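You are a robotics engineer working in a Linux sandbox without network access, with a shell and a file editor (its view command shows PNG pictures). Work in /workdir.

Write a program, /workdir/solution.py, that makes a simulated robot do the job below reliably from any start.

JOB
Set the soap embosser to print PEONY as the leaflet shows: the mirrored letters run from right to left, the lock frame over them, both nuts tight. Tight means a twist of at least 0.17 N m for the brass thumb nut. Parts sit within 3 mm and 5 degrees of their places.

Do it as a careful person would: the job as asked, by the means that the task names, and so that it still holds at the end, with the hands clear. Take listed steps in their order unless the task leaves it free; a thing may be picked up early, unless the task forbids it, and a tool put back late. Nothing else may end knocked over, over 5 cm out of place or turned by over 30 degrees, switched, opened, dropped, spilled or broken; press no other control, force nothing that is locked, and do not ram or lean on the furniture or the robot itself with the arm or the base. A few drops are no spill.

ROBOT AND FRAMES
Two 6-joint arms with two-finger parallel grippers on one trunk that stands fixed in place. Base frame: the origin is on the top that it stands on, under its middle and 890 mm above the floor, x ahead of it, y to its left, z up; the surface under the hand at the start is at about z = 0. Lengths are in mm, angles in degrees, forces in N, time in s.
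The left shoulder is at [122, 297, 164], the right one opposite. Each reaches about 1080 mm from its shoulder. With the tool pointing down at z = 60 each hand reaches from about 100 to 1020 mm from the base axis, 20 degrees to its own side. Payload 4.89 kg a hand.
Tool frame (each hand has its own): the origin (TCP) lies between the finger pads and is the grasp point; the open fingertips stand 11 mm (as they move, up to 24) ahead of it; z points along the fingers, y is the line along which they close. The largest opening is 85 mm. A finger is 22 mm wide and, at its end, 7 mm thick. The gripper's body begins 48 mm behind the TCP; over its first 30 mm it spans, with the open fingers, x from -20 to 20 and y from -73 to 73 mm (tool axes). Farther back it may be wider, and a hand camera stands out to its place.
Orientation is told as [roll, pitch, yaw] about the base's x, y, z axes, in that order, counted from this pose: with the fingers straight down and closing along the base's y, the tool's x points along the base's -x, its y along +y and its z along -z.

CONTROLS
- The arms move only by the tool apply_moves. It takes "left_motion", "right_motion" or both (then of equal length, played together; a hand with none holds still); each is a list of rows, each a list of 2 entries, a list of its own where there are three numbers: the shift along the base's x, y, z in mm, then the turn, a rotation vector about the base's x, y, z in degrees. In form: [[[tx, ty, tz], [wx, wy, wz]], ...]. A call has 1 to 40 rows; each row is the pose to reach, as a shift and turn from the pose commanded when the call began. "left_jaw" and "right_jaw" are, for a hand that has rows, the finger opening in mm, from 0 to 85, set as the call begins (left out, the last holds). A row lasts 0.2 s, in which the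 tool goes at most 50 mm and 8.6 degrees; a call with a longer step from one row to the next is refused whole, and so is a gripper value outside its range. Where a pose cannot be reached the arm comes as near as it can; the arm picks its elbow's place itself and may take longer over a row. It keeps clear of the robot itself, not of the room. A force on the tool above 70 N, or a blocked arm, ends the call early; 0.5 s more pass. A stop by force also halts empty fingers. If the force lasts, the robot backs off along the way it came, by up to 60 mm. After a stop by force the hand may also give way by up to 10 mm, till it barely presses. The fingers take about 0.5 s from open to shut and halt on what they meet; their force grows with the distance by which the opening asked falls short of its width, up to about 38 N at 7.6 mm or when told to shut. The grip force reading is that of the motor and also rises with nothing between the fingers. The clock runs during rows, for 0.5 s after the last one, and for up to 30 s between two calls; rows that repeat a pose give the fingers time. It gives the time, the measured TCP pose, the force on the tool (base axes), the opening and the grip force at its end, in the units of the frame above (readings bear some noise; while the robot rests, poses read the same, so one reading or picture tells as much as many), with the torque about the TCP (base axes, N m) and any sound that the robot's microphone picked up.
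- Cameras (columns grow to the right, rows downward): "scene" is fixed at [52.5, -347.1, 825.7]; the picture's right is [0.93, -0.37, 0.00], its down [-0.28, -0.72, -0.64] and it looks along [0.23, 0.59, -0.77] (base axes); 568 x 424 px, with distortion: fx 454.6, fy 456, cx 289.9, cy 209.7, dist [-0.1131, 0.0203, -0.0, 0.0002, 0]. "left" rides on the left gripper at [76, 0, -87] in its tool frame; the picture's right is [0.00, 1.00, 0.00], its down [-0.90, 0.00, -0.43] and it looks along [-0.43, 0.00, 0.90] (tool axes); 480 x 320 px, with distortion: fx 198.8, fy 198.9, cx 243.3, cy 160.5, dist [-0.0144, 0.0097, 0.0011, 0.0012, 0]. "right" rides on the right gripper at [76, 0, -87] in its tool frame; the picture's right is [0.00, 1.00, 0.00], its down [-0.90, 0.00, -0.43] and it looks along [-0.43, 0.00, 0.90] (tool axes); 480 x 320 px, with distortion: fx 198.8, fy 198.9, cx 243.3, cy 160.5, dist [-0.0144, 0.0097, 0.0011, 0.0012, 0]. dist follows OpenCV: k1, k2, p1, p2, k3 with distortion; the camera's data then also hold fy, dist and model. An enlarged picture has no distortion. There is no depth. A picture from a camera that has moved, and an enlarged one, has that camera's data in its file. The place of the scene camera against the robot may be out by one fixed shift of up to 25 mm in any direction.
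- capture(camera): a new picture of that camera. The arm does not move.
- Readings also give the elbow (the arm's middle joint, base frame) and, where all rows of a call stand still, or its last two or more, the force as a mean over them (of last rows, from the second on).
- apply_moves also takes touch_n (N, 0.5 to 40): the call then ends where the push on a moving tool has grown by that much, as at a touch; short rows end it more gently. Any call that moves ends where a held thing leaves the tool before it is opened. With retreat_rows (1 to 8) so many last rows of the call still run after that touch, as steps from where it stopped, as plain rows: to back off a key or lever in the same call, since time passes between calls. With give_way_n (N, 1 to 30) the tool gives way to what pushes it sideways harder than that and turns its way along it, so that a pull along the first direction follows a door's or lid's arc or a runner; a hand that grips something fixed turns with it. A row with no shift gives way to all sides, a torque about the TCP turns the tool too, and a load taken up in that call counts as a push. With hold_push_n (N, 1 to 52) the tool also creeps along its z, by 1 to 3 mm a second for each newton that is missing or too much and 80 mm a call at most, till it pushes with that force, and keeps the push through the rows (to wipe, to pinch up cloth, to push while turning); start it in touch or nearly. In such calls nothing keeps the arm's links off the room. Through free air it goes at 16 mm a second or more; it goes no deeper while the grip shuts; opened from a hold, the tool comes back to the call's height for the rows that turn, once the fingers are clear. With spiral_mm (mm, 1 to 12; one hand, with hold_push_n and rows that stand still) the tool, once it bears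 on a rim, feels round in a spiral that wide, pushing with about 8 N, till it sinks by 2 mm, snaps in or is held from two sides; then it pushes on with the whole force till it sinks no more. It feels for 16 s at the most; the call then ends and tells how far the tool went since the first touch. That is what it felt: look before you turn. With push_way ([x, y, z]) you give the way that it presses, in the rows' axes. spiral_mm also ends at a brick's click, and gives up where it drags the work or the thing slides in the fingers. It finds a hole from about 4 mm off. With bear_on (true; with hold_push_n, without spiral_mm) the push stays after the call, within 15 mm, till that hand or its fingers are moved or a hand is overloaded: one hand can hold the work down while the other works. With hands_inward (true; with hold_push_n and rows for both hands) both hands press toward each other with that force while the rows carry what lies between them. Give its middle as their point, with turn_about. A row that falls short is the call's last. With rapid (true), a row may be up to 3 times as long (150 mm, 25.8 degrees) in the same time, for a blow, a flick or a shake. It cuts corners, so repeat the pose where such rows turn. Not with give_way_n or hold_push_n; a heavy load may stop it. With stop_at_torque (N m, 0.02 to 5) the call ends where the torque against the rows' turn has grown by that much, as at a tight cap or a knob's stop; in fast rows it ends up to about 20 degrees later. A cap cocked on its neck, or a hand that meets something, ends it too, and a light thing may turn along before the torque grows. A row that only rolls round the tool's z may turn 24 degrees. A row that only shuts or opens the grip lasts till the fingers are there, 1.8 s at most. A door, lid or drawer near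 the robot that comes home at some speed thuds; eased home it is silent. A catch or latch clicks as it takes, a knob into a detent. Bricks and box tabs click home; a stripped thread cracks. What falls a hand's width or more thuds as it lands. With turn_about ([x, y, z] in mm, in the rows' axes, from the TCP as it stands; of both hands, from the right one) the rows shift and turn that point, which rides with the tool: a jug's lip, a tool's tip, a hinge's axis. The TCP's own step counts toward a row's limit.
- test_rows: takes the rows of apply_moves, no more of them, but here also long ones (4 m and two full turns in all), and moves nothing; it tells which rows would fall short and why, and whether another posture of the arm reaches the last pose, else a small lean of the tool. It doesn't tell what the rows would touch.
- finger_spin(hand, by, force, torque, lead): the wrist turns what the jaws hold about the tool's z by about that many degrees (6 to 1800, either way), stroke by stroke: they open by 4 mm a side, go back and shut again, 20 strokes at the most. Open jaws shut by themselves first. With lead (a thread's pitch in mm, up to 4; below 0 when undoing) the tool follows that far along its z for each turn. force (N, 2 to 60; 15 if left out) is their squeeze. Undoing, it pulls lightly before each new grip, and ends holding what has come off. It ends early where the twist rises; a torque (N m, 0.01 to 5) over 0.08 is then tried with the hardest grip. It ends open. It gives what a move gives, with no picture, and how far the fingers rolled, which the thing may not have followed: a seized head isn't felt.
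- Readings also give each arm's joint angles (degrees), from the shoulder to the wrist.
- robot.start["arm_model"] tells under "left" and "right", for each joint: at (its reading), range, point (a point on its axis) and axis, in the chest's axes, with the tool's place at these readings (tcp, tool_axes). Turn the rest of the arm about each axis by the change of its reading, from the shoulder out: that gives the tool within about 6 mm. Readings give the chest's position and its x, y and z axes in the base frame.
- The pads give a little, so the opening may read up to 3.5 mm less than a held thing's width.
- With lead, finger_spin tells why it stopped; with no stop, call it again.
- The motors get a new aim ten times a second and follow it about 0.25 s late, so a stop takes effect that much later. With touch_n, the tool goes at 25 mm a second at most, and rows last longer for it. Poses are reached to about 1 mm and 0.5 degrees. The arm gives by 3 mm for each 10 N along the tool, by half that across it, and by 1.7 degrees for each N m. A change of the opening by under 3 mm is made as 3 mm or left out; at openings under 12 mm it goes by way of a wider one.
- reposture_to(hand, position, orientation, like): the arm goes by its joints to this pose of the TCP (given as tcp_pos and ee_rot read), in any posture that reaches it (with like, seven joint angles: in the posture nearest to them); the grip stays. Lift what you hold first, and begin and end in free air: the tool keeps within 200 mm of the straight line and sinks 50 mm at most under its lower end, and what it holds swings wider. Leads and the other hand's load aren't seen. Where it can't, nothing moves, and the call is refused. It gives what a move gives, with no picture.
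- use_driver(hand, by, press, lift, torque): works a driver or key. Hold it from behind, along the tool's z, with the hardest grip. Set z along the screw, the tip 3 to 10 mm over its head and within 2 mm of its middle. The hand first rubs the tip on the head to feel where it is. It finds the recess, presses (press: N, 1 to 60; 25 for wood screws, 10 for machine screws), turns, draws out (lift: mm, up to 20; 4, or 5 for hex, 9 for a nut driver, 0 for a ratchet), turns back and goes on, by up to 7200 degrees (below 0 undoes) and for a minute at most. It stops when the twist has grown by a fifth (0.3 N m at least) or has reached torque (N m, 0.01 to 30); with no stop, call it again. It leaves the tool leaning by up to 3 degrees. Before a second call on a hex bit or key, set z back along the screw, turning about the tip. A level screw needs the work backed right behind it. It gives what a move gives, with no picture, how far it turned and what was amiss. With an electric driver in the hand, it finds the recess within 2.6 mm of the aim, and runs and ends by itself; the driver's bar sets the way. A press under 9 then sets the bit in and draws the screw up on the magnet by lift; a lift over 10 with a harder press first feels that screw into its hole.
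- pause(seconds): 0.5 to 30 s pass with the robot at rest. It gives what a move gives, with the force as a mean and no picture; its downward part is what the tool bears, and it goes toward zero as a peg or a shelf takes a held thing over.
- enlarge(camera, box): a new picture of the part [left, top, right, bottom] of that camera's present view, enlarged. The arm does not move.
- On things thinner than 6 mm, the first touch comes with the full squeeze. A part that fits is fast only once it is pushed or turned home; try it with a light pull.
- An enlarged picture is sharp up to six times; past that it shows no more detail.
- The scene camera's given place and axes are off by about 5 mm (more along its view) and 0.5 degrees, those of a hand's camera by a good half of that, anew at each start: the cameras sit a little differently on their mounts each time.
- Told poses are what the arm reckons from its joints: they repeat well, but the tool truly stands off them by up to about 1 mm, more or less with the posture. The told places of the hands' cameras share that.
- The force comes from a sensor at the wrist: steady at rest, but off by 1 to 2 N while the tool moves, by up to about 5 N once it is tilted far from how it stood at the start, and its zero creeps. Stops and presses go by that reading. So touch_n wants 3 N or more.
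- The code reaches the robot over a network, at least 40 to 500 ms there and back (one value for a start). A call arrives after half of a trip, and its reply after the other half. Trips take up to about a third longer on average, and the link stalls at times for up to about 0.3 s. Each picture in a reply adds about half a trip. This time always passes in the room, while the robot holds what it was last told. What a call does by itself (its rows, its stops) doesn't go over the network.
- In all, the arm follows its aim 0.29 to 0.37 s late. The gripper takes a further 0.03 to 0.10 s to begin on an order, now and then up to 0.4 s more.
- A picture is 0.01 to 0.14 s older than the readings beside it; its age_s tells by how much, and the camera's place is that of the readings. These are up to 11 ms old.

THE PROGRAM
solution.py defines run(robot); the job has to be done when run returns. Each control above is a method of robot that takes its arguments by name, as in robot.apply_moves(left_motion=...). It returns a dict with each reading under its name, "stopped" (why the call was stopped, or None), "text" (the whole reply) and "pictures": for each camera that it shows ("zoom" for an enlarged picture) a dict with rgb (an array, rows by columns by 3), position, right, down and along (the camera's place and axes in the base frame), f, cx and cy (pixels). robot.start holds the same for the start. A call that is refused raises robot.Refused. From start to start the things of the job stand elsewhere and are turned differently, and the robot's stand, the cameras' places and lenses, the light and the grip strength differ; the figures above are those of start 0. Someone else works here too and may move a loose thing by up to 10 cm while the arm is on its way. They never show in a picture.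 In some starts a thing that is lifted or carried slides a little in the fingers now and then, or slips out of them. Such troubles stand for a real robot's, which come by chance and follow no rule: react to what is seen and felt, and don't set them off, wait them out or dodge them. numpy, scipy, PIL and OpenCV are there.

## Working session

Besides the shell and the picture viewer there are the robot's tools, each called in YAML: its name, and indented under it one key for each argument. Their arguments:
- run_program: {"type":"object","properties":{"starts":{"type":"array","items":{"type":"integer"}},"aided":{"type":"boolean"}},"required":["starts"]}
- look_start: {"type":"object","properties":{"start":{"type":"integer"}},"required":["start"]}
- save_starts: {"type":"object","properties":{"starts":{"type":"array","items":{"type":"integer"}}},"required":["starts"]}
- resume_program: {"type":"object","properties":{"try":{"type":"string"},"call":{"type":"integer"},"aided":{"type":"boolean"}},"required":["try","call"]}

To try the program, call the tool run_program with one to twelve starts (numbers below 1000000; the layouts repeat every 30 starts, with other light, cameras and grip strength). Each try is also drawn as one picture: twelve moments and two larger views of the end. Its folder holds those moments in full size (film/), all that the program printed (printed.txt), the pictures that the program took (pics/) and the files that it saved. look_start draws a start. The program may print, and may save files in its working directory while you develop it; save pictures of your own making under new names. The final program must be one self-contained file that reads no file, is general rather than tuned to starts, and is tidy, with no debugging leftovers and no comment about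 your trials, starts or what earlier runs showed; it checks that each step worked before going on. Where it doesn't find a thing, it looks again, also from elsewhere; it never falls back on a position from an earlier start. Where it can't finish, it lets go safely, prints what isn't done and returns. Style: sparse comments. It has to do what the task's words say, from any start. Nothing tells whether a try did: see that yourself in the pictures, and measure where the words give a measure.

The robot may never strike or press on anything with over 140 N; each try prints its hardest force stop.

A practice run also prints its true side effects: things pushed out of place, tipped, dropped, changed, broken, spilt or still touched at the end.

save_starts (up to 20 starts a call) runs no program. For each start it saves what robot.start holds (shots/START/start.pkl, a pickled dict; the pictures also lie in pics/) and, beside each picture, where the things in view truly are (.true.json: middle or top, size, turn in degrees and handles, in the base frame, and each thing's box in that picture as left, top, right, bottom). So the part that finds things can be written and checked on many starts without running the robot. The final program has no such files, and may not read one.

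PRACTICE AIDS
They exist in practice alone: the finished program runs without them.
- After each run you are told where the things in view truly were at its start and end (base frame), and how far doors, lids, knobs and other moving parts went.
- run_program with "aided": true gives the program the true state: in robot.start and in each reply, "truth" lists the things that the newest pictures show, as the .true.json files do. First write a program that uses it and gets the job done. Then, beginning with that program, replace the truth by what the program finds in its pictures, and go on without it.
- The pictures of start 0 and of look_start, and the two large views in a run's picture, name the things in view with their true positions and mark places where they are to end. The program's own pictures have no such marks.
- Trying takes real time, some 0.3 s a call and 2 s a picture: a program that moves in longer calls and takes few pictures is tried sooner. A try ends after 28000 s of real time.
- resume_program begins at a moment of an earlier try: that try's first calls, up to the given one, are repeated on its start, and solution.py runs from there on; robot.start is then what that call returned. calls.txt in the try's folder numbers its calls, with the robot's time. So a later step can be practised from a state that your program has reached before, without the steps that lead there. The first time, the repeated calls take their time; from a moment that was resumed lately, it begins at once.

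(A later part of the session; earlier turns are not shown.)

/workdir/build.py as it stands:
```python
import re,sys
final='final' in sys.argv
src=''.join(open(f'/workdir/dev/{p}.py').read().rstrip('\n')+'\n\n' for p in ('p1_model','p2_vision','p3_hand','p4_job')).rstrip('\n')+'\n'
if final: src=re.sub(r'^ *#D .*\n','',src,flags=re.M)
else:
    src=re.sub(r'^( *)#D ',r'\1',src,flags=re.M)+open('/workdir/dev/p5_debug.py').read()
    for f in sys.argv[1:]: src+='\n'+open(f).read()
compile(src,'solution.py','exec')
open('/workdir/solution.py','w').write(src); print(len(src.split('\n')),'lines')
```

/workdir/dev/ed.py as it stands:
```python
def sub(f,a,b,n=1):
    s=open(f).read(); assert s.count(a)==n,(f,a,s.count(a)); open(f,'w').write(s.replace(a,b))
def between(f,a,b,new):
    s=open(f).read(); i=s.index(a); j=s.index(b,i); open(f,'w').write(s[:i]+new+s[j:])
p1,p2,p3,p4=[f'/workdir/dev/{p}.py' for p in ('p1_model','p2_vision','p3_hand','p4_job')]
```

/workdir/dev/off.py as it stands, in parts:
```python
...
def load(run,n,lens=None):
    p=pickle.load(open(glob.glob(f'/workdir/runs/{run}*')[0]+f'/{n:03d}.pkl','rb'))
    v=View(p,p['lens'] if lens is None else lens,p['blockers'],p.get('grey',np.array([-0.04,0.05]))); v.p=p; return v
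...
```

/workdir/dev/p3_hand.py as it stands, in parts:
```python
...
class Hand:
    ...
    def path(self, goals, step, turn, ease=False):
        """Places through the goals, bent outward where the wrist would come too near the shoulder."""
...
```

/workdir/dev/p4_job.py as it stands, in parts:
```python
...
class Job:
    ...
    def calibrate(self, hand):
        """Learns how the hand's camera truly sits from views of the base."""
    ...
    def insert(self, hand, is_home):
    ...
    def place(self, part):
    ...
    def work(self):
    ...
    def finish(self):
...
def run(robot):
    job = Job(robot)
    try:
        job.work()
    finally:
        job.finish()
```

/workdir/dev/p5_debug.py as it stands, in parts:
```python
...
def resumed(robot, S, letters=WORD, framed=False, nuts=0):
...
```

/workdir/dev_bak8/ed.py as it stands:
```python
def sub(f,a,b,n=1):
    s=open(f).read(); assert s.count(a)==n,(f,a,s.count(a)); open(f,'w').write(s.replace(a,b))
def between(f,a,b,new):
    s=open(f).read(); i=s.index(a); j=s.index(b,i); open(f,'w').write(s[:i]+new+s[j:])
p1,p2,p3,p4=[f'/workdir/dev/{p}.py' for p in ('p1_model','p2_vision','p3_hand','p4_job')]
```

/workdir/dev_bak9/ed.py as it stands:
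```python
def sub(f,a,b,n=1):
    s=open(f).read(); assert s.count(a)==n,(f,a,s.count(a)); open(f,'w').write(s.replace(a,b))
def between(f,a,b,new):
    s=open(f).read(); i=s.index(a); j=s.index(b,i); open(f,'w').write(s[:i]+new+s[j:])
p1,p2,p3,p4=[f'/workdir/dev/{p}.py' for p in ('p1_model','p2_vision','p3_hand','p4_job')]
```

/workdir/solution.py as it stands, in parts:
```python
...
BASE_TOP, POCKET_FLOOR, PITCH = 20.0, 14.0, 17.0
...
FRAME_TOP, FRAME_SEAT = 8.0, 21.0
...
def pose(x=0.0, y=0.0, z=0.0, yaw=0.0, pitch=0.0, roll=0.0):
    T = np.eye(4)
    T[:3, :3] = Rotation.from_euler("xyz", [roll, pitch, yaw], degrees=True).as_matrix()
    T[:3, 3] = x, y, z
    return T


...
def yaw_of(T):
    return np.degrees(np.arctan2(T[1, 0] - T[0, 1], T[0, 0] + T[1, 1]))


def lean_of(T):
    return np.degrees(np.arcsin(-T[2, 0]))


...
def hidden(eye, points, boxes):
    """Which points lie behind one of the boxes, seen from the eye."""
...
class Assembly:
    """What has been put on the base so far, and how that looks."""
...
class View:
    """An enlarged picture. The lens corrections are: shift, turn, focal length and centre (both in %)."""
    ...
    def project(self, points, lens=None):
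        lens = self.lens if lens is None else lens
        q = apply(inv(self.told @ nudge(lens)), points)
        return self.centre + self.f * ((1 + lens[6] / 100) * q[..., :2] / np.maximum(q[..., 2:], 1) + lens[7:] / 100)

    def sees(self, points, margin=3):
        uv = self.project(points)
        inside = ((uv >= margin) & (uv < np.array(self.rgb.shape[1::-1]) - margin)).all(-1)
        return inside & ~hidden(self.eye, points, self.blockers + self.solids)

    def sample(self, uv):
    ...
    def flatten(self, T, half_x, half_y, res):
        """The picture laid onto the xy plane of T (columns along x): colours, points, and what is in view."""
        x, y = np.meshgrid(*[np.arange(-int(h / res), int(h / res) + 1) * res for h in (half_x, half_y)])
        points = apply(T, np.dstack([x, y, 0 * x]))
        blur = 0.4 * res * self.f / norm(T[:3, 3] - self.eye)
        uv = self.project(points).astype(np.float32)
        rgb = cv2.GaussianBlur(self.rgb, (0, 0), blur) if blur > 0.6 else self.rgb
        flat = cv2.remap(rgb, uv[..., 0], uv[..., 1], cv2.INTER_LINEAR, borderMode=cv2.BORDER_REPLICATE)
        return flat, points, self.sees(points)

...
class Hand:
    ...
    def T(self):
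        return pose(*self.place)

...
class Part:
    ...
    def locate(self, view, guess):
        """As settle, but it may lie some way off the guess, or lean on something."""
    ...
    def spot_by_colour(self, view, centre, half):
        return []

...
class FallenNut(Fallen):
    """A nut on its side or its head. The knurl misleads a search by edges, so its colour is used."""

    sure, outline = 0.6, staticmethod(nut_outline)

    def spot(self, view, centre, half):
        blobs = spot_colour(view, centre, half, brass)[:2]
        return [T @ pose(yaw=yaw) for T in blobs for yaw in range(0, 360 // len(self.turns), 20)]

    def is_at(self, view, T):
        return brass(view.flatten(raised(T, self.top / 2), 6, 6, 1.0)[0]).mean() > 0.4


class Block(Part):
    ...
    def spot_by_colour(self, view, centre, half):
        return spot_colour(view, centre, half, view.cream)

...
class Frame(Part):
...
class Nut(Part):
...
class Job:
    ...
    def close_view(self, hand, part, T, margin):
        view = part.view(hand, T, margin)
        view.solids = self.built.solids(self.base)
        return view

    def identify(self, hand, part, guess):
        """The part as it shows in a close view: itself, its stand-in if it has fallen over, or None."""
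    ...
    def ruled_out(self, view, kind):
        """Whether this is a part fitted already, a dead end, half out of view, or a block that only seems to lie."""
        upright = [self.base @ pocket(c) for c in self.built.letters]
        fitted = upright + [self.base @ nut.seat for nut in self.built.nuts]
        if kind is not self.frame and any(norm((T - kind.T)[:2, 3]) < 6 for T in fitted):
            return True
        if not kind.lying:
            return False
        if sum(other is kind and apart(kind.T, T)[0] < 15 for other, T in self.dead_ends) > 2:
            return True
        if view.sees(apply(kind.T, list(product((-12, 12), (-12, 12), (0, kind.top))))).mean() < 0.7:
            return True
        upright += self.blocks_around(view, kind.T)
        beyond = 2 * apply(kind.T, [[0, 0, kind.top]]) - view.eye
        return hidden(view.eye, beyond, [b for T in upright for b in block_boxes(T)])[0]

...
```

View /workdir/pics/m.png

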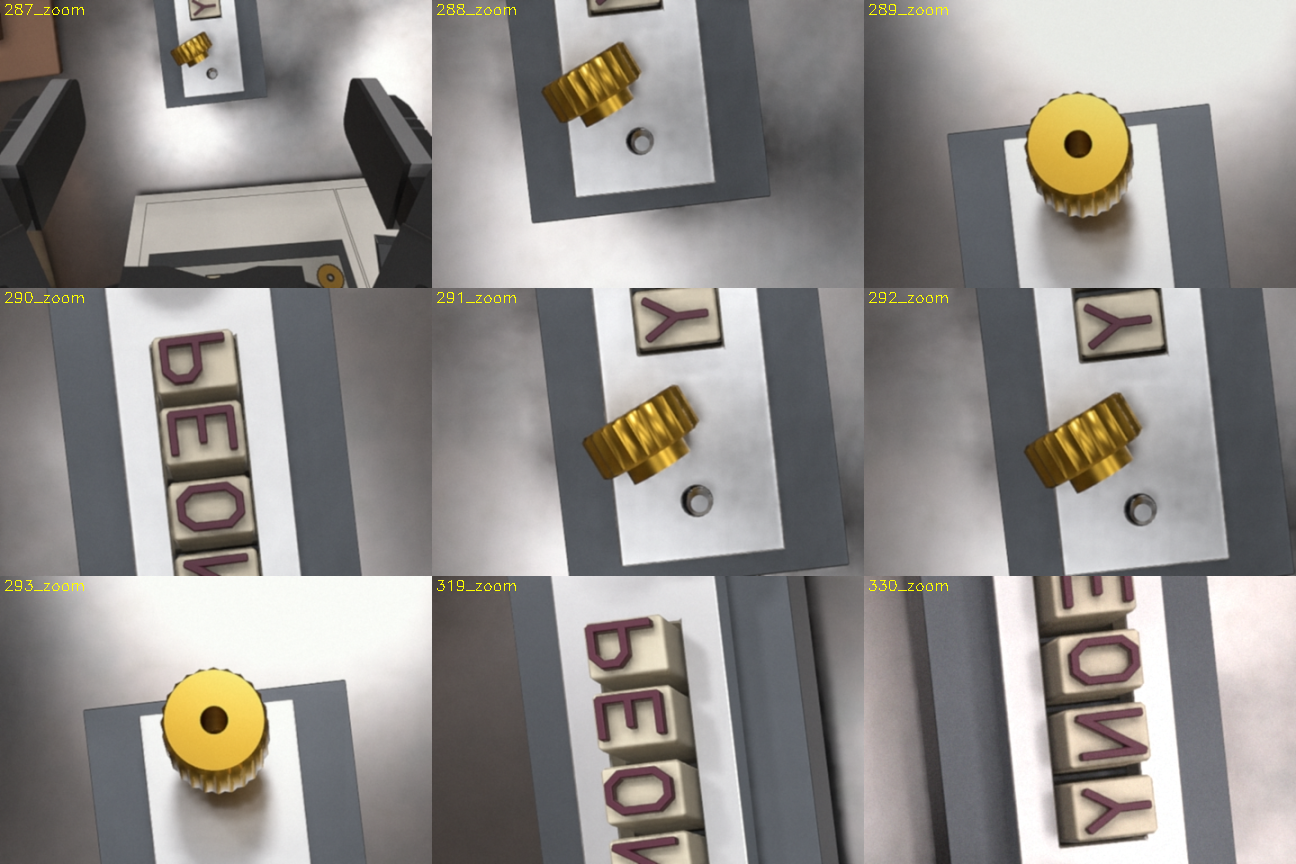

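```bash
cd /workdir; cat > /tmp/t.py <<'E'
import sys,json,cv2,numpy as np,importlib.util
np.set_printoptions(precision=2,suppress=True)
sp=importlib.util.spec_from_file_location('S',sys.argv[1]); S=importlib.util.module_from_spec(sp); sp.loader.exec_module(S)
class H:
    def look(s,*a):
        d=json.load(open(f'/workdir/runs/045_start134/pics/{s.n}_zoom.json')); d['rgb']=cv2.imread(f'/workdir/runs/045_start134/pics/{s.n}_zoom.png')[...,::-1]
        return S.View(d,np.zeros(9),[],np.array([-0.03,0.04]))
j=S.Job.__new__(S.Job); j.base=S.pose(298,-131,0,-173.7); j.built=S.Assembly(); j.blocks=[S.Block(c) for c in S.WORD]; j.frame=S.Frame(); j.nuts=[S.Nut(1),S.Nut(-1)]
j.built.letters=list(S.WORD); j.built.frame=j.frame.seat; j.nuts[0].height=5; j.built.nuts=j.nuts[:1]; j.dead_ends=[]
h=H(); nut=j.nuts[1]
for wide,close in ((287,291),(287,292),(287,288)):
    h.n=wide; gs=nut.spot_by_colour(h.look(),[430,-121,8],(72,130))+[j.base@nut.seat]
    h.n=close
    for g in gs:
        if np.linalg.norm(g[:2,3]-[359,-134])>30: continue
        k=j.identify(h,nut,g)
        v=j.close_view(h,nut,g,22)
        print(close,g[:3,3],None if k is None else ((nut,*nut.fallen).index(k),k.T[:3,3],round(S.yaw_of(k.T)),round(S.lean_of(k.T))),[round(f.locate(v,g)[1],2) for f in (nut,*nut.fallen)])
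E
python /tmp/t.py final_v3.py; cat > /tmp/e.py <<'E'
exec(open('/workdir/dev/ed.py').read())
sub(p4,'''    sure, outline = 0.6, staticmethod(nut_outline)
''','''    sure, outline = 0.6, staticmethod(nut_outline)
    rests_on_base = (BASE_TOP, FRAME_SEAT + FRAME_TOP)
''')
E
python /tmp/e.py; python build.py final; python /tmp/t.py solution.py
```

```text
291 [ 358. -138.    8.] None [np.float64(0.09), np.float64(0.06), np.float64(0.08)]
291 [ 375.63 -122.43   29.  ] (2, array([ 356.21, -136.6 ,   20.  ]), 33, 0) [np.float64(0.03), np.float64(0.09), np.float64(0.72)]
292 [ 358. -138.    8.] None [np.float64(0.08), np.float64(0.06), np.float64(0.11)]
292 [ 375.63 -122.43   29.  ] None [0.0, np.float64(0.1), np.float64(0.59)]
288 [ 358. -138.    8.] None [np.float64(0.09), np.float64(0.08), np.float64(0.11)]
288 [ 375.63 -122.43   29.  ] (2, array([ 356.23, -136.46,   20.  ]), 33, 0) [np.float64(0.04), np.float64(0.11), np.float64(0.64)]
1458 lines
291 [ 358. -138.    8.] None [np.float64(0.09), np.float64(0.06), np.float64(0.09)]
291 [ 375.63 -122.43   29.  ] (2, array([ 356.21, -136.6 ,   20.  ]), 33, 0) [np.float64(0.03), np.float64(0.09), np.float64(0.72)]
292 [ 358. -138.    8.] None [np.float64(0.08), np.float64(0.06), np.float64(0.11)]
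292 [ 375.63 -122.43   29.  ] None [0.0, np.float64(0.1), np.float64(0.75)]
288 [ 358. -138.    8.] None [np.float64(0.09), np.float64(0.09), np.float64(0.11)]
288 [ 375.63 -122.43   29.  ] (2, array([ 356.23, -136.46,   20.  ]), 33, 0) [np.float64(0.04), np.float64(0.11), np.float64(0.64)]
```

```bash
cd /workdir; cat dev/b.sh dev/bench.py dev/bench_make.py; nproc; ls dev/*.pkl /tmp/*.pkl 2>/dev/null | head
```

```text
#!/bin/bash
export OMP_NUM_THREADS=1 OPENBLAS_NUM_THREADS=1
python /workdir/dev/bench.py $1 $2 0 $3 > /tmp/b0 2>&1 & python /workdir/dev/bench.py $1 $2 1 $3 > /tmp/b1 2>&1; wait; cat /tmp/b0 /tmp/b1 | sort -k1,1n -k2,2n | sed 's/\.0\([],]\)/\1/g; s/, /,/g; s/er //'
exec(open('/workdir/dev/off.py').read())
import random
C=pickle.load(open('/workdir/dev/bench_'+sys.argv[1]+'.pkl','rb')); mode=sys.argv[2]; half=int(sys.argv[3])
random.seed(1)
if mode=='neg': C=[c for c in C if c['true'] is None and c['what']=='id']; random.shuffle(C); C=C[:int(sys.argv[4])]
else: C=[c for c in C if c['true'] is not None and c['part'][:3] in mode]
for c in C[half::2]:
    v=load(c['run'],c['n']); j=Job.__new__(Job); j.built=Assembly(); j.built.letters=c['letters']; j.dead_ends=[]; j.frame=Frame(); j.base=pose(*c['base'])
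    part=Block(c['part'][-1]) if 'letter' in c['part'] else Nut(1) if c['part']=='nut' else j.frame
    v.solids=j.built.solids(j.base)
    guess=v.p['asked'][0]; found=[]; allk=[]; t=time.time()
    for i,k in enumerate((part,*part.fallen)):
        k.T,s=k.locate(v,guess); allk.append(round(float(s),2))
        if s>k.sure and not j.ruled_out(v,k): found.append((s-k.sure,i,k))
        if k is part and s>part.certain: break
    msg='NONE'
    if found:
        s,i,k=max(found,key=lambda f:f[0]); R=k.T@getattr(k,'R',np.eye(4)); mid=apply(R,[0,0,part.top/2])
        tilt=np.degrees(np.arccos(R[2,2].clip(-1,1)))
        ref=c['true'] or min([t for t in v.p['truth']],key=lambda t:norm(np.array(t['centre'][:2])-mid[:2]))
        msg=f"kind {i} tilt {tilt:.0f} err {(mid-ref['centre']).round().astype(int).tolist()}"+('' if c['true'] else ' '+ref['name'])
        if mode=='neg' and i==0 and norm(mid-ref['centre'])<12 and tilt<10: continue
    elif mode=='neg': continue
    print(c['run'][9:],c['n'],c['what'][0],c['part'][-3:],c['true'] and (c['true']['tilt'],c['true']['foot_top_z']),allk,msg,flush=True)
exec(open('/workdir/dev/off.py').read())
import re,ast,os,random
out=[]
for d in sorted(glob.glob('/workdir/runs/'+sys.argv[1]+'*')):
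    run=os.path.basename(d); base=None; seen=set(); letters=[]; cur='P'; info={}
    for l in open(d+'/log.txt'):
        m=re.match(r'\[\d+ \d+s p(\d+)\] (.*)',l)
        if not m: continue
        n,t=int(m[1]),m[2]
        if t.startswith('STATE'): base=ast.literal_eval(t[6:])['base']
        g=re.match(r'gauge letter (\w)',t)
        if g: letters=letters+[g[1]]
        g=re.match(r'identify (letter \w|lock frame|nut)',t)
        if g: cur=g[1]; info[n]=('id',cur,base,letters)
        if t.startswith('hover'): info[n]=('hover',cur,base,letters)
    for n,(what,cur,base,letters) in info.items():
        p=pickle.load(open(f'{d}/{n:03d}.pkl','rb')); g=p['asked'][0]
        key='block' if 'letter' in cur else 'nut' if cur=='nut' else 'lock frame'
        near=[t for t in p['truth'] if key in t['name'] and 'board' not in t['name'] and t.get('tilt',0)>8 and norm(np.array(t['centre'][:2])-g[:2,3])<(30 if key!='lock frame' else 80)]
        far=not any(key in t['name'] and t.get('tilt',0)>8 and norm(np.array(t['centre'][:2])-g[:2,3])<55 for t in p['truth'])
        k=(what,tuple(np.round(p['T'][:3,3]/25)),tuple(np.round(np.array(near[0]['centre'])/4)) if near else tuple(np.round(g[:2,3]/15)))
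        if k in seen or not (near or far): continue
        seen.add(k); out.append(dict(run=run,n=n,what=what,part=cur,base=base,letters=letters,true=near[0] if near else None))
pickle.dump(out,open('/workdir/dev/bench_'+sys.argv[1]+'.pkl','wb'))
from collections import Counter
print(Counter((c['what'],c['part'][:3],c['true'] is not None) for c in out))
2
/tmp/F.pkl
/tmp/R.pkl
dev/bench_039.pkl
dev/bench_040.pkl
dev/cal6.pkl
```

```bash
cd /workdir; head -12 dev/off.py; python build.py; (time timeout 270 dev/b.sh 040 letlocnut) > /tmp/old.txt 2>&1; wc -l /tmp/old.txt; grep -c NONE /tmp/old.txt; tail -4 /tmp/old.txt
```

```text
import pickle,glob,time,sys
for p in ('p1_model','p2_vision','p3_hand','p4_job'): exec(open(f'/workdir/dev/{p}.py').read())
np.set_printoptions(precision=2,suppress=True,linewidth=200)
sys.path.insert(0,'/workdir'); from mont import mont
def load(run,n,lens=None):
    p=pickle.load(open(glob.glob(f'/workdir/runs/{run}*')[0]+f'/{n:03d}.pkl','rb'))
    v=View(p,p['lens'] if lens is None else lens,p['blockers'],p.get('grey',np.array([-0.04,0.05]))); v.p=p; return v
def fm(a):
    e = Rotation.from_matrix(a[:3, :3]).as_euler('xyz', degrees=True)
    return '<%.2f %.2f %.2f | %.2f %.2f %.2f>' % (*a[:3, 3], *e[::-1])
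def draw(v,model,T,sc=2):
    im=cv2.resize(v.rgb.astype(np.uint8)[:,:,::-1],None,fx=sc,fy=sc,interpolation=cv2.INTER_CUBIC)
1545 lines
95 /tmp/old.txt
12

real	2m34.965s
user	5m5.653s
sys	0m0.104s
```

```bash
cd /workdir; cat > /tmp/e.py <<'E'
exec(open('/workdir/dev/ed.py').read())
sub(p2,'''    def sees(self, points, margin=3):
        uv = self.project(points)
        inside = ((uv >= margin) & (uv < np.array(self.rgb.shape[1::-1]) - margin)).all(-1)
        return inside & ~hidden(self.eye, points, self.blockers + self.solids)
''','''    def covers(self, points, margin=3):
        """Which points are in the picture and not behind the hand."""
        uv = self.project(points)
        inside = ((uv >= margin) & (uv < np.array(self.rgb.shape[1::-1]) - margin)).all(-1)
        return inside & ~hidden(self.eye, points, self.blockers)

    def sees(self, points):
        return self.covers(points) & ~hidden(self.eye, points, self.solids)
''')
sub(p2,'return flat, points, self.sees(points)','return flat, points, self.covers(points)')
sub(p4,'product((-12, 12), (-12, 12), (0, kind.top))','product((-12, 12), (-12, 12), (1, kind.top))')
E
python /tmp/e.py; python build.py final; python /tmp/t.py solution.py;  (time timeout 400 dev/b.sh 040 letlocnut) > /tmp/new.txt 2>&1; grep -c NONE /tmp/new.txt; diff /tmp/old.txt /tmp/new.txt
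```

```text
1462 lines
291 [ 358. -138.    8.] (2, array([ 356.35, -136.51,   20.  ]), 33, 0) [np.float64(0.09), np.float64(0.11), np.float64(0.68)]
291 [ 375.63 -122.43   29.  ] (2, array([ 356.21, -136.6 ,   20.  ]), 33, 0) [np.float64(0.03), np.float64(0.09), np.float64(0.72)]
292 [ 358. -138.    8.] (2, array([ 356.4 , -136.43,   20.  ]), 34, 0) [np.float64(0.08), np.float64(0.12), np.float64(0.67)]
292 [ 375.63 -122.43   29.  ] (2, array([ 355.23, -135.61,   28.99]), 32, 0) [0.0, np.float64(0.1), np.float64(0.75)]
288 [ 358. -138.    8.] None [np.float64(0.09), np.float64(0.12), np.float64(0.51)]
288 [ 375.63 -122.43   29.  ] (2, array([ 356.23, -136.46,   20.  ]), 33, 0) [np.float64(0.04), np.float64(0.11), np.float64(0.64)]
12
8c8
< 8 73 h r O (90,[17,43]) [0.08,0.41,0.9,0.72] NONE
---
> 8 73 h r O (90,[17,43]) [0.08,0.41,0.9,0.72] kind 2 tilt 101 err [1,-1,1]
64c64
< 23 496 h nut (90,[-4,29]) [0.49,0.46,0.87] kind 2 tilt 90 err [1,0,-1]
---
> 23 496 h nut (90,[-4,29]) [0.49,0.54,0.87] kind 2 tilt 90 err [1,0,-1]
79,80c79,80
< 29 56 i r O (62,[14,38]) [0.14,0.71,0.55,0.58] kind 1 tilt 69 err [0,1,6]
< 29 58 h r O (62,[14,38]) [0.1,0.72,0.59,0.55] kind 1 tilt 69 err [-1,1,-1]
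---
> 29 56 i r O (62,[14,38]) [0.14,0.81,0.55,0.58] kind 1 tilt 90 err [-2,1,1]
> 29 58 h r O (62,[14,38]) [0.1,0.71,0.59,0.55] NONE
93,95c93,95
< real	2m34.965s
< user	5m5.653s
< sys	0m0.104s
---
> real	2m44.171s
> user	5m24.866s
> sys	0m0.145s
```

```bash
cd /workdir; sed -n 222,256p runs/045_start134/calls.txt | tr '\n' ';'; cat dev/x_res.py; python3 - <<'E'
import pickle
s=pickle.load(open('/workdir/shots/14/start.pkl','rb')) 
import numpy as np
print([np.add(s['arm_model'][k]['point'][0],s['chest position']) for k in ('right','left')])
E
```

```text
222 497.5 s apply_moves;223 499.8 s apply_moves;224 501.0 s apply_moves;225 503.5 s apply_moves;226 511.4 s apply_moves;227 515.8 s apply_moves;228 516.2 s enlarge;229 517.2 s enlarge;230 518.1 s enlarge;231 519.0 s enlarge;232 520.9 s enlarge;233 526.3 s apply_moves;234 526.7 s test_rows;235 533.9 s apply_moves;236 534.4 s enlarge;237 536.2 s apply_moves;238 538.1 s apply_moves;239 539.9 s apply_moves;240 542.0 s apply_moves;241 543.7 s apply_moves;242 547.6 s apply_moves;243 549.9 s apply_moves;244 550.2 s enlarge;245 551.1 s enlarge;246 552.2 s enlarge;247 553.1 s enlarge;248 555.5 s enlarge;249 556.7 s enlarge;250 558.5 s enlarge;251 560.6 s enlarge;252 562.8 s enlarge;253 565.7 s apply_moves;254 573.2 s apply_moves;255 577.9 s apply_moves;256 578.2 s enlarge;def run(robot):
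    S={'lens': [[-1.663, -0.758, -0.644, 0.079, 0.015, 0.011, -0.241, -0.087, -0.237], [-1.045, 0.087, 5.901, -0.103, -0.47, -0.176, 0.386, -0.352, 0.214]], 'axis': [[60.0, -420.0], [60.0, 420.0]], 'parked': [True, False], 'hand': 1, 'base': [268.18, -61.33, 0, -156.95]}
    j=resumed(robot,S,letters='')
    def tr(name):
        for t in j.hand.readings.get('truth') or []:
            if name in t['name']: log('   TRUTH', t['name'], t['centre'], t.get('yaw'), t.get('tilt'))
    def tip(part, R, width, gx, tips, top):
      for _ in range(3):
        try:
            f=j.find(part); tr(part.name[:8].lower() if isinstance(part,Block) else 'nut')
            a=Awkward(f.model, R, top, width, gx, tips, (0,180) if f is part else (0,)); a.T=f.T@inv(R); j.shift(a); log('TIPPED'); return
        except Trouble: j.clear()
    def wrap_(f):
        try: f()
        except Exception:
            log(traceback.format_exc()[-300:])
            try: j.clear()
            except Exception: pass
        j.lost_at=None
    P,E,O,N,Y=j.blocks
    def a(): tip(P,pose(),19,0,12,LETTER_TOP); j.place(P)
    def b(): tip(E,pose(yaw=90),13.5,-2,14,LETTER_TOP); j.place(E)
    def c(): tip(O,pose(),19,0,12,LETTER_TOP); tip(O,pose(yaw=180),26,-7,5.5,13.7); j.place(O)
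    def d():
        taken=j.taken; j.taken=lambda T: taken(T) or norm(T[:2,3]-[257,-266])<12
        n=j.nuts[0]; tip(n,pose(),24,0,7,15); tip(n,pose(yaw=180),24,-3,8,24.5); j.fetch(n); j.clear()
    for f in (a,b,c,d): log('=====',f.__name__); wrap_(f)
[array([  60.1, -419.9,  164. ]), array([ 60.1, 420.1, 164. ])]
```

```bash
cd /workdir; cat > /tmp/c.py <<'E'
import sys,json,glob,cv2,numpy as np
sys.path.insert(0,'/workdir'); import final_v3 as S
fs=sorted(glob.glob('/workdir/runs/045_start134/pics/*_zoom.json'))
def V(f):
    d=json.load(open(f)); d['rgb']=cv2.imread(f[:-4]+'png')[...,::-1]; return S.View(d,np.zeros(9),[])
for f in fs[:16]: print(f[-13:],json.load(open(f))['position'])
for a in (2,7):
    l,b,s=S.calibrate([V(f) for f in fs[a:a+5]],S.Assembly().model,S.pose(298,-130,0,-174)); print(l.round(3).tolist(),b[:3,3],S.yaw_of(b),s)
E
python /tmp/c.py
```

```text
004_zoom.json [337.5, -0.1, 280.6]
005_zoom.json [337.5, -0.1, 280.7]
006_zoom.json [337.5, -0.1, 280.6]
009_zoom.json [337.1, -201.7, 280.3]
010_zoom.json [337.2, -201.6, 280.3]
012_zoom.json [222.6, -151.7, 276.8]
015_zoom.json [290.5, -56.5, 186.2]
018_zoom.json [221.6, -151.7, 186.8]
020_zoom.json [263.8, -201.2, 151.1]
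023_zoom.json [328.0, -202.1, 186.3]
030_zoom.json [229.3, -96.5, 278.2]
033_zoom.json [343.6, -70.7, 188.5]
036_zoom.json [228.7, -97.3, 188.1]
038_zoom.json [226.3, -161.0, 152.6]
041_zoom.json [274.8, -204.2, 188.5]
044_zoom.json [336.0, 138.7, 282.1]
[0.78, 1.484, 5.534, -0.226, 0.11, 0.288, -0.141, 0.482, 0.494] [ 2.97698213e+02 -1.31512749e+02 -1.73617003e-03] -173.9493376112808 0.5804908936041157
[-0.025, 0.702, 9.98, 0.323, 0.474, -0.05, -3.142, 0.465, -0.999] [ 2.97956862e+02 -1.30766492e+02  3.38537134e-05] -173.4554565277014 0.525098270295704
```

```bash
cd /workdir; sed -i 's/for a in (2,7)/for a in (5,10)/; /^for f in fs\[:16\]/d' /tmp/c.py; python /tmp/c.py > /tmp/c.txt; cat /tmp/c.txt; python3 - <<'E'
import re
L=[l[:l.index(']')+1] for l in open('/tmp/c.txt')]
open('/workdir/dev/x_134.py','w').write(f'''def run(robot):
    S={{'lens': [{L[0]},{L[1]}], 'axis': [[60.0, -420.0], [60.0, 420.0]], 'parked': [False, True], 'hand': 0, 'base': [297.7, -130.8, 0, -173.7]}}
    j=resumed(robot,S,framed=True,nuts=1); j.nuts[0].height=5.0; j.lost_at=j.hand.place[:2]
    try: j.work()
    except Exception: print(traceback.format_exc()[-900:])
    j.finish()
''')
E
python build.py dev/x_134.py
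```

```text
[0.203, -0.515, 5.425, -0.239, 0.254, -0.209, 0.088, 0.25, -0.559] [ 2.97856254e+02 -1.31091853e+02  7.59533290e-06] -173.42033787320747 0.6496051890722062
[0.241, 0.268, -1.991, -0.074, -0.284, -0.221, -0.188, -0.585, -0.203] [ 2.97006505e+02 -1.30661836e+02 -1.56919551e-05] -173.14972793168752 0.649924409071477
1556 lines
```

resume_program:
  try: "045_start134"
  call: 243

```text
start 134: the program ran to its end; ended at 1488 s after 261 calls; force stops 6, the hardest at 109 N; side effects: none; picture: runs/046_start134/film.png
truly, at the start (base frame, mm): embosser base middle [298.0, -130.0, 18.0], turned -174.0 degrees; letter p block middle [358.0, 134.0, 21.0], turned -88.0 degrees; letter e block middle [272.0, 224.0, 21.0], turned -90.0 degrees; letter o block middle [278.0, 129.0, 21.0], turned -88.0 degrees; letter n block middle [336.0, 271.0, 21.0], turned 162.0 degrees; letter y block middle [311.0, 162.0, 21.0], turned -179.0 degrees; lock frame middle [331.0, -338.0, 19.0], turned -83.0 degrees; soap embosser leaflet middle [548.0, 38.0, 133.0], turned -86.0 degrees; soap loaf middle [608.0, -354.0, 49.0], turned 14.0 degrees; soap loaf middle [579.0, -261.0, 49.0], turned 14.0 degrees; soap box flap middle [555.0, -748.0, 117.0], turned to 135.0 degrees (shut 0.0, open 135.0); scrap tub middle [650.0, -590.0, 40.0], turned -87.0 degrees; letter t block middle [352.0, 229.0, 21.0], turned -90.0 degrees; lock frame board middle [292.0, -344.0, 8.0], turned -83.0 degrees; letter board middle [314.0, 203.0, 4.0], turned -86.0 degrees; letter l block middle [275.0, 176.0, 21.0], turned -84.0 degrees
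truly, at the end (base frame, mm): embosser base middle [296.0, -127.0, 18.0], turned -174.0 degrees; letter p block middle [263.0, -131.0, 27.0], turned -174.0 degrees; letter e block middle [280.0, -129.0, 27.0], turned -174.0 degrees; letter o block middle [297.0, -128.0, 27.0], turned -175.0 degrees; letter n block middle [313.0, -126.0, 27.0], turned -174.0 degrees; letter y block middle [330.0, -124.0, 27.0], turned -174.0 degrees; lock frame middle [296.0, -128.0, 25.0], turned 6.0 degrees; brass thumb nut middle [219.0, -135.0, 36.0], turned 2.0 degrees; brass thumb nut middle [374.0, -120.0, 37.0], turned 76.0 degrees
truly, parts that move: soap box flap turns from 0 (shut) to 135 (open) degrees: 135 at the start, 135 to 135 on the way, 135 at the end
While starting the nut at the Y end: the right arm did not get there: stopped in row 10 (left hand): the force on the tool passed its limit at 86 N (the readings are from after the stop) (hand on the other arm); the commanded pose is now the measured one
While starting the nut at the Y end: the right arm did not get there: stopped in row 11 (left hand): the force on the tool passed its limit at 90 N (the readings are from after the stop) (hand on the other arm); the commanded pose is now the measured one
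While starting the nut at the Y end: the right arm did not get there: stopped in row 11 (left hand): the force on the tool passed its limit at 99 N (the readings are from after the stop) (hand on the other arm); the commanded pose is now the measured one
While starting the nut at the Y end: the right arm did not get there: stopped in row 11 (left hand): the force on the tool passed its limit at 105 N (the readings are from after the stop) (hand on the other arm); the commanded pose is now the measured one
While starting the nut at the Y end: the right arm did not get there: stopped in row 11 (left hand): the force on the tool passed its limit at 99 N (the readings are from after the stop) (hand on the other arm); the commanded pose is now the measured one
While starting the nut at the Y end: the right arm did not get there: stopped in row 11 (left hand): the force on the tool passed its limit at 109 N (the readings are from after the stop) (hand on the other arm); the commanded pose is now the measured one
While starting the nut at the Y end: it slipped out of the fingers
The embosser is set to PEONY and both nuts are tight.
```

```bash
cd /workdir; cut -c1-250 runs/046_start134/log.txt | grep -v "read \|truth in hand\|neighbours\|spots" | head -70
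```

```text
[5 557s p4] identify nut at the Y end 0 <376.75 -123.64 29.00 | -173.70 -0.00 -0.00> 0.03 
[5 557s p4] identify nut at the Y end 1 <358.15 -133.32 29.00 | -159.29 0.00 -0.00> 0.42 
[5 557s p4] identify nut at the Y end 2 <359.25 -131.55 28.99 | -78.08 0.00 -0.00> 0.50 
[6 557s p5] identify nut at the Y end 0 <357.94 -129.85 20.00 | 0.15 0.00 0.00> 0.42 
[6 557s p5] identify nut at the Y end 1 <359.21 -129.06 20.00 | -0.00 -0.00 0.00> 0.41 
[6 557s p5] identify nut at the Y end 2 <359.24 -131.83 29.00 | -78.63 0.00 0.00> 0.47 
[7 557s p6] identify nut at the Y end 0 <207.00 -126.90 8.00 | 0.00 0.00 0.00> 0.00 
[7 557s p6] identify nut at the Y end 1 <214.27 -135.71 29.00 | -2.25 -0.00 0.00> 0.15 
[7 557s p6] identify nut at the Y end 2 <213.19 -134.48 20.00 | 120.82 -0.00 0.00> 0.15 
[8 557s p7] identify nut at the Y end 0 <281.89 -139.16 29.00 | 0.08 -0.00 0.00> 0.44 
[8 557s p7] identify nut at the Y end 1 <281.52 -137.37 29.00 | 0.00 0.00 -0.00> 0.13 
[8 557s p7] identify nut at the Y end 2 <282.61 -138.44 29.00 | 5.03 0.00 0.00> 0.11 
[9 557s p8] identify nut at the Y end 0 <355.44 -133.81 25.89 | 0.71 10.97 -6.74> 0.12 
[9 557s p8] identify nut at the Y end 1 <364.14 -129.19 20.00 | -0.09 0.00 -0.00> 0.47 
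[9 557s p8] identify nut at the Y end 2 <360.32 -128.48 20.00 | 103.15 -0.00 -0.00> 0.44 
[10 557s p9] identify nut at the Y end 0 <357.13 -132.36 20.71 | 0.46 5.08 -18.70> 0.10 
[10 557s p9] identify nut at the Y end 1 <361.77 -126.83 20.00 | -0.00 -0.00 -0.00> 0.11 
[10 557s p9] identify nut at the Y end 2 <359.25 -131.77 29.00 | -78.76 0.00 0.00> 0.45 
[11 557s p10] identify nut at the Y end 0 <364.80 -140.65 33.62 | 1.38 -2.95 -37.34> 0.10 
[11 557s p10] identify nut at the Y end 1 <363.14 -127.31 20.00 | -0.00 0.00 0.00> 0.11 
[11 557s p10] identify nut at the Y end 2 <360.22 -126.77 20.02 | -76.38 -0.00 0.00> 0.45 
[12 557s p11] identify nut at the Y end 0 <206.00 -119.90 8.00 | 0.00 0.00 0.00> 0.00 
[12 557s p11] identify nut at the Y end 1 <218.50 -138.90 27.80 | -10.01 0.89 1.22> 0.14 
[12 557s p11] identify nut at the Y end 2 <213.19 -134.29 20.00 | -58.60 0.00 0.00> 0.14 
[17 586s p15] identify nut at the Y end 0 <380.52 -464.07 -0.00 | 0.00 0.00 -0.00> 0.08 
[17 586s p15] identify nut at the Y end 1 <382.50 -451.46 -0.00 | -0.18 -0.00 -0.00> 0.06 
[17 586s p15] identify nut at the Y end 2 <381.11 -448.04 24.33 | -4.74 -8.64 25.89> 0.08 
[18 594s p15] STOPPED apply_moves stopped in row 10 (left hand): the force on the tool passed its limit at 86 N (the readings are from after the stop) (hand on the other arm); the commanded pose is now the measured one <372.40 -239.50 164.60 | -1.70 
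[18 594s p15] TROUBLE the right arm did not get there: stopped in row 10 (left hand): the force on the tool passed its limit at 86 N (the readings are from after the stop) (hand on the other arm); the commanded pose is now the measured one
[24 596s p20] identify nut at the Y end 0 <369.96 -122.74 29.00 | -173.20 0.00 0.00> 0.03 
[24 596s p20] identify nut at the Y end 1 <359.94 -132.24 29.00 | -180.00 0.00 0.00> 0.12 
[24 596s p20] identify nut at the Y end 2 <359.46 -131.60 28.99 | -79.95 0.00 0.00> 0.45 
[25 596s p21] identify nut at the Y end 0 <206.00 -129.50 8.00 | 0.00 0.00 0.00> 0.00 
[25 596s p21] identify nut at the Y end 1 <201.78 -126.06 0.00 | 0.00 0.00 0.00> 0.00 
[25 596s p21] identify nut at the Y end 2 <212.37 -135.39 20.00 | -100.13 0.00 -0.00> 0.14 
[26 596s p22] identify nut at the Y end 0 <287.67 -138.82 22.12 | 2.56 -12.29 -10.14> 0.15 
[26 596s p22] identify nut at the Y end 1 <281.98 -132.63 20.00 | 0.00 -0.00 -0.00> 0.17 
[26 596s p22] identify nut at the Y end 2 <283.17 -139.03 28.98 | 6.12 -0.00 0.00> 0.15 
[27 596s p23] identify nut at the Y end 0 <353.29 -136.81 33.76 | 2.76 17.60 1.91> 0.11 
[27 596s p23] identify nut at the Y end 1 <360.61 -132.92 29.00 | -0.00 0.00 -0.00> 0.11 
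[27 596s p23] identify nut at the Y end 2 <360.97 -133.52 29.00 | -63.01 0.00 0.00> 0.43 
[28 596s p24] identify nut at the Y end 0 <354.46 -134.81 26.60 | -0.63 15.48 -9.28> 0.10 
[28 596s p24] identify nut at the Y end 1 <359.82 -131.57 29.01 | -0.01 -0.00 0.00> 0.41 
[28 596s p24] identify nut at the Y end 2 <360.98 -133.52 29.00 | -62.86 0.00 0.00> 0.42 
[29 596s p25] identify nut at the Y end 0 <205.00 -128.50 8.00 | 0.00 0.00 0.00> 0.00 
[29 596s p25] identify nut at the Y end 1 <200.74 -125.03 0.00 | 0.00 0.00 0.00> 0.00 
[29 596s p25] identify nut at the Y end 2 <216.89 -138.36 29.00 | -37.84 0.00 0.00> 0.16 
[34 622s p28] STOPPED apply_moves stopped in row 11 (left hand): the force on the tool passed its limit at 90 N (the readings are from after the stop) (hand on the other arm); the commanded pose is now the measured one <370.00 -214.30 169.20 | -0.40 
[34 622s p28] TROUBLE the right arm did not get there: stopped in row 11 (left hand): the force on the tool passed its limit at 90 N (the readings are from after the stop) (hand on the other arm); the commanded pose is now the measured one
[40 624s p33] identify nut at the Y end 0 <376.19 -117.32 20.00 | -173.70 0.00 0.00> 0.03 
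[40 624s p33] identify nut at the Y end 1 <362.26 -130.70 20.00 | 180.00 -0.00 -0.00> 0.42 
[40 624s p33] identify nut at the Y end 2 <361.85 -134.10 29.00 | -178.90 0.00 -0.00> 0.45 
[41 624s p34] identify nut at the Y end 0 <206.00 -132.30 8.00 | 0.00 0.00 0.00> 0.00 
[41 624s p34] identify nut at the Y end 1 <217.79 -145.54 29.00 | 0.84 -0.00 0.00> 0.06 
[41 624s p34] identify nut at the Y end 2 <216.75 -138.17 29.00 | -22.11 0.00 -0.00> 0.08 
[42 624s p35] identify nut at the Y end 0 <361.00 -222.79 8.00 | 0.00 0.00 0.00> 0.41 
[42 624s p35] identify nut at the Y end 1 <362.97 -221.36 8.00 | 1.47 -0.00 0.00> 0.16 
[42 624s p35] identify nut at the Y end 2 <363.61 -221.84 0.00 | 2.62 0.00 0.00> 0.14 
[43 624s p36] identify nut at the Y end 0 <354.73 -137.01 29.00 | 0.35 0.00 0.00> 0.12 
[43 624s p36] identify nut at the Y end 1 <361.17 -128.73 20.01 | -0.00 0.00 0.00> 0.47 
[43 624s p36] identify nut at the Y end 2 <361.20 -130.29 20.00 | -164.20 -0.00 -0.00> 0.42 
[44 624s p37] identify nut at the Y end 0 <354.32 -133.46 23.58 | -0.82 20.24 -4.78> 0.10 
[44 624s p37] identify nut at the Y end 1 <361.12 -128.53 20.01 | -0.00 -0.00 0.00> 0.45 
[44 624s p37] identify nut at the Y end 2 <361.35 -132.71 29.00 | -64.36 -0.00 -0.00> 0.41 
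[45 624s p38] identify nut at the Y end 0 <205.00 -131.30 8.00 | 0.00 0.00 0.00> 0.00 
[45 624s p38] identify nut at the Y end 1 <217.57 -145.57 29.00 | 1.03 -0.00 0.00> 0.09 
[45 624s p38] identify nut at the Y end 2 <216.93 -138.37 29.00 | -23.13 0.00 -0.00> 0.08 
[50 651s p41] STOPPED apply_moves stopped in row 11 (left hand): the force on the tool passed its limit at 99 N (the readings are from after the stop) (hand on the other arm); the commanded pose is now the measured one <371.00 -193.40 168.00 | -0.50 
[50 651s p41] TROUBLE the right arm did not get there: stopped in row 11 (left hand): the force on the tool passed its limit at 99 N (the readings are from after the stop) (hand on the other arm); the commanded pose is now the measured one
[56 653s p46] identify nut at the Y end 0 <374.23 -125.60 29.00 | -174.52 0.00 -0.00> 0.06 
```

View /workdir/runs/046_start134/film.png

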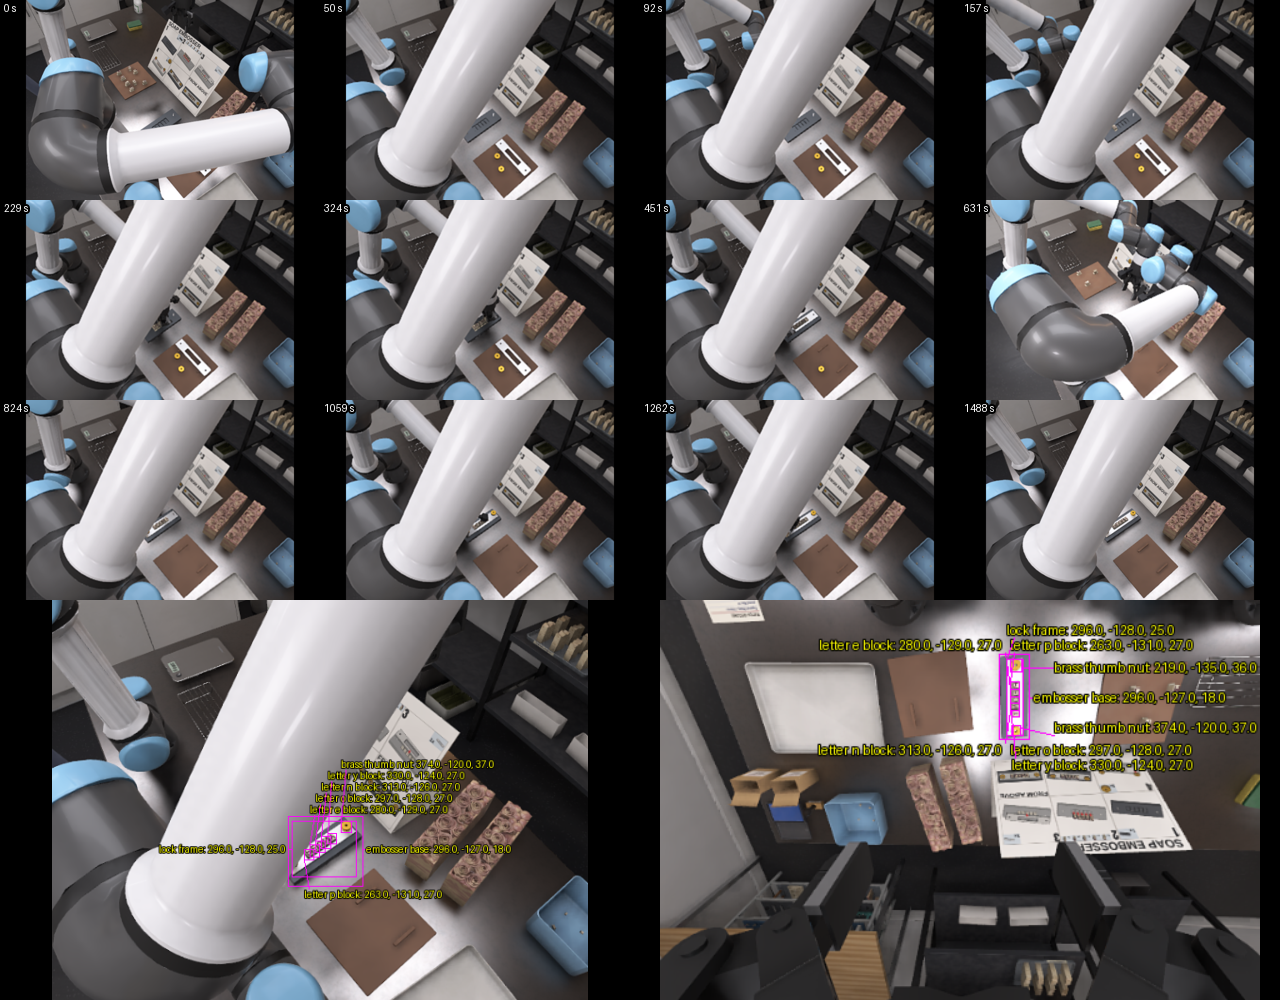

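```bash
cd /workdir; python build.py final && cp solution.py final_v4.py && cp -r dev dev_bak10; diff final_v3.py solution.py; awk 'length>120' solution.py; grep -c "#D\|pickle\|truth" solution.py; cut -c1-170 runs/046_start134/log.txt | grep -v "read \|truth in hand\|neighbours\|spots\|identify" | sed -n 13,34p
```

```text
1462 lines
326c326,327
<     def sees(self, points, margin=3):
---
>     def covers(self, points, margin=3):
>         """Which points are in the picture and not behind the hand."""
329c330,333
<         return inside & ~hidden(self.eye, points, self.blockers + self.solids)
---
>         return inside & ~hidden(self.eye, points, self.blockers)
> 
>     def sees(self, points):
>         return self.covers(points) & ~hidden(self.eye, points, self.solids)
343c347
<         return flat, points, self.sees(points)
---
>         return flat, points, self.covers(points)
878a883
>     rests_on_base = (BASE_TOP, FRAME_SEAT + FRAME_TOP)
1090c1095
<         if view.sees(apply(kind.T, list(product((-12, 12), (-12, 12), (0, kind.top))))).mean() < 0.7:
---
>         if view.sees(apply(kind.T, list(product((-12, 12), (-12, 12), (1, kind.top))))).mean() < 0.7:
0
[112 767s p92] grip left 5.69 <349.69 -143.08 58.78 | 35.48 -25.00 0.00> <204.00 4.65 35.14 | -90.00 60.00 0.00> 24 0
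[114 771s p93] hover <356.93 -135.31 29.01 | 31.80 -0.00 -0.00> 0.79
[117 779s p93] BLOCKED 4.81
[118 781s p93] refused left 10.12 <356.93 -135.31 61.23 | -58.20 -0.00 0.00> <204.00 21.10 40.22 | 180.00 0.00 0.00>
[118 781s p93] grip left 10.64 <355.66 -136.10 61.04 | 31.80 -0.00 -0.00> <204.00 22.60 40.03 | -90.00 0.00 0.00> 24 0
[121 785s p94] hover <357.05 -135.65 29.00 | 30.99 -0.00 0.00> 0.83
[124 792s p94] at grasp <0.22 0.48 0.17 | -0.19 0.00 0.20>
[125 794s p94] held 24.50 <1.20 0.00 -32.60 | 0.00 0.00 0.00>
[129 807s p94] set down <203.40 20.85 0.41 | -90.20 -0.10 0.00> 24.00
[139 816s p101] grip left 1.74 <196.73 30.49 29.79 | -86.50 -25.00 -0.00> <298.00 37.65 35.14 | -90.00 60.00 0.00> 24 0
[141 834s p102] hover <199.23 20.12 0.04 | -89.31 -0.00 -0.00> 0.69
[144 843s p102] at grasp <-0.22 0.22 0.52 | 0.19 0.20 0.39>
[145 845s p102] held 25.20 <-1.48 0.00 -32.36 | 0.00 25.00 0.00>
[149 858s p102] set down <297.89 66.14 8.65 | -91.15 84.90 -1.13> 24.70
[156 867s p106] grip left 0.31 <296.91 52.62 29.05 | -39.28 0.00 -0.00> <375.33 -122.23 58.03 | 6.30 0.00 0.00> 24 0
[158 875s p107] hover <297.38 52.72 0.06 | 142.66 0.00 0.00> 0.96
[161 881s p107] at grasp <-0.15 0.23 0.51 | 0.14 -0.10 0.00>
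[162 883s p107] held 24.70 <0.04 -0.00 -29.54 | -180.00 0.00 0.00>
[163 884s p107] STOPPED apply_moves stopped in row 3 (left hand): the held thing left the tool; the commanded pose is now the measured one <297.00 52.60 96.90 | -37.20 -0
[163 884s p107] TROUBLE it slipped out of the fingers
[171 889s p113] grip left 1.07 <313.08 75.54 29.78 | -123.38 -25.00 0.00> <238.00 36.45 35.14 | -90.00 60.00 0.00> 24 0
[173 904s p114] hover <306.48 66.10 0.13 | -124.93 0.00 0.00> 0.81
```

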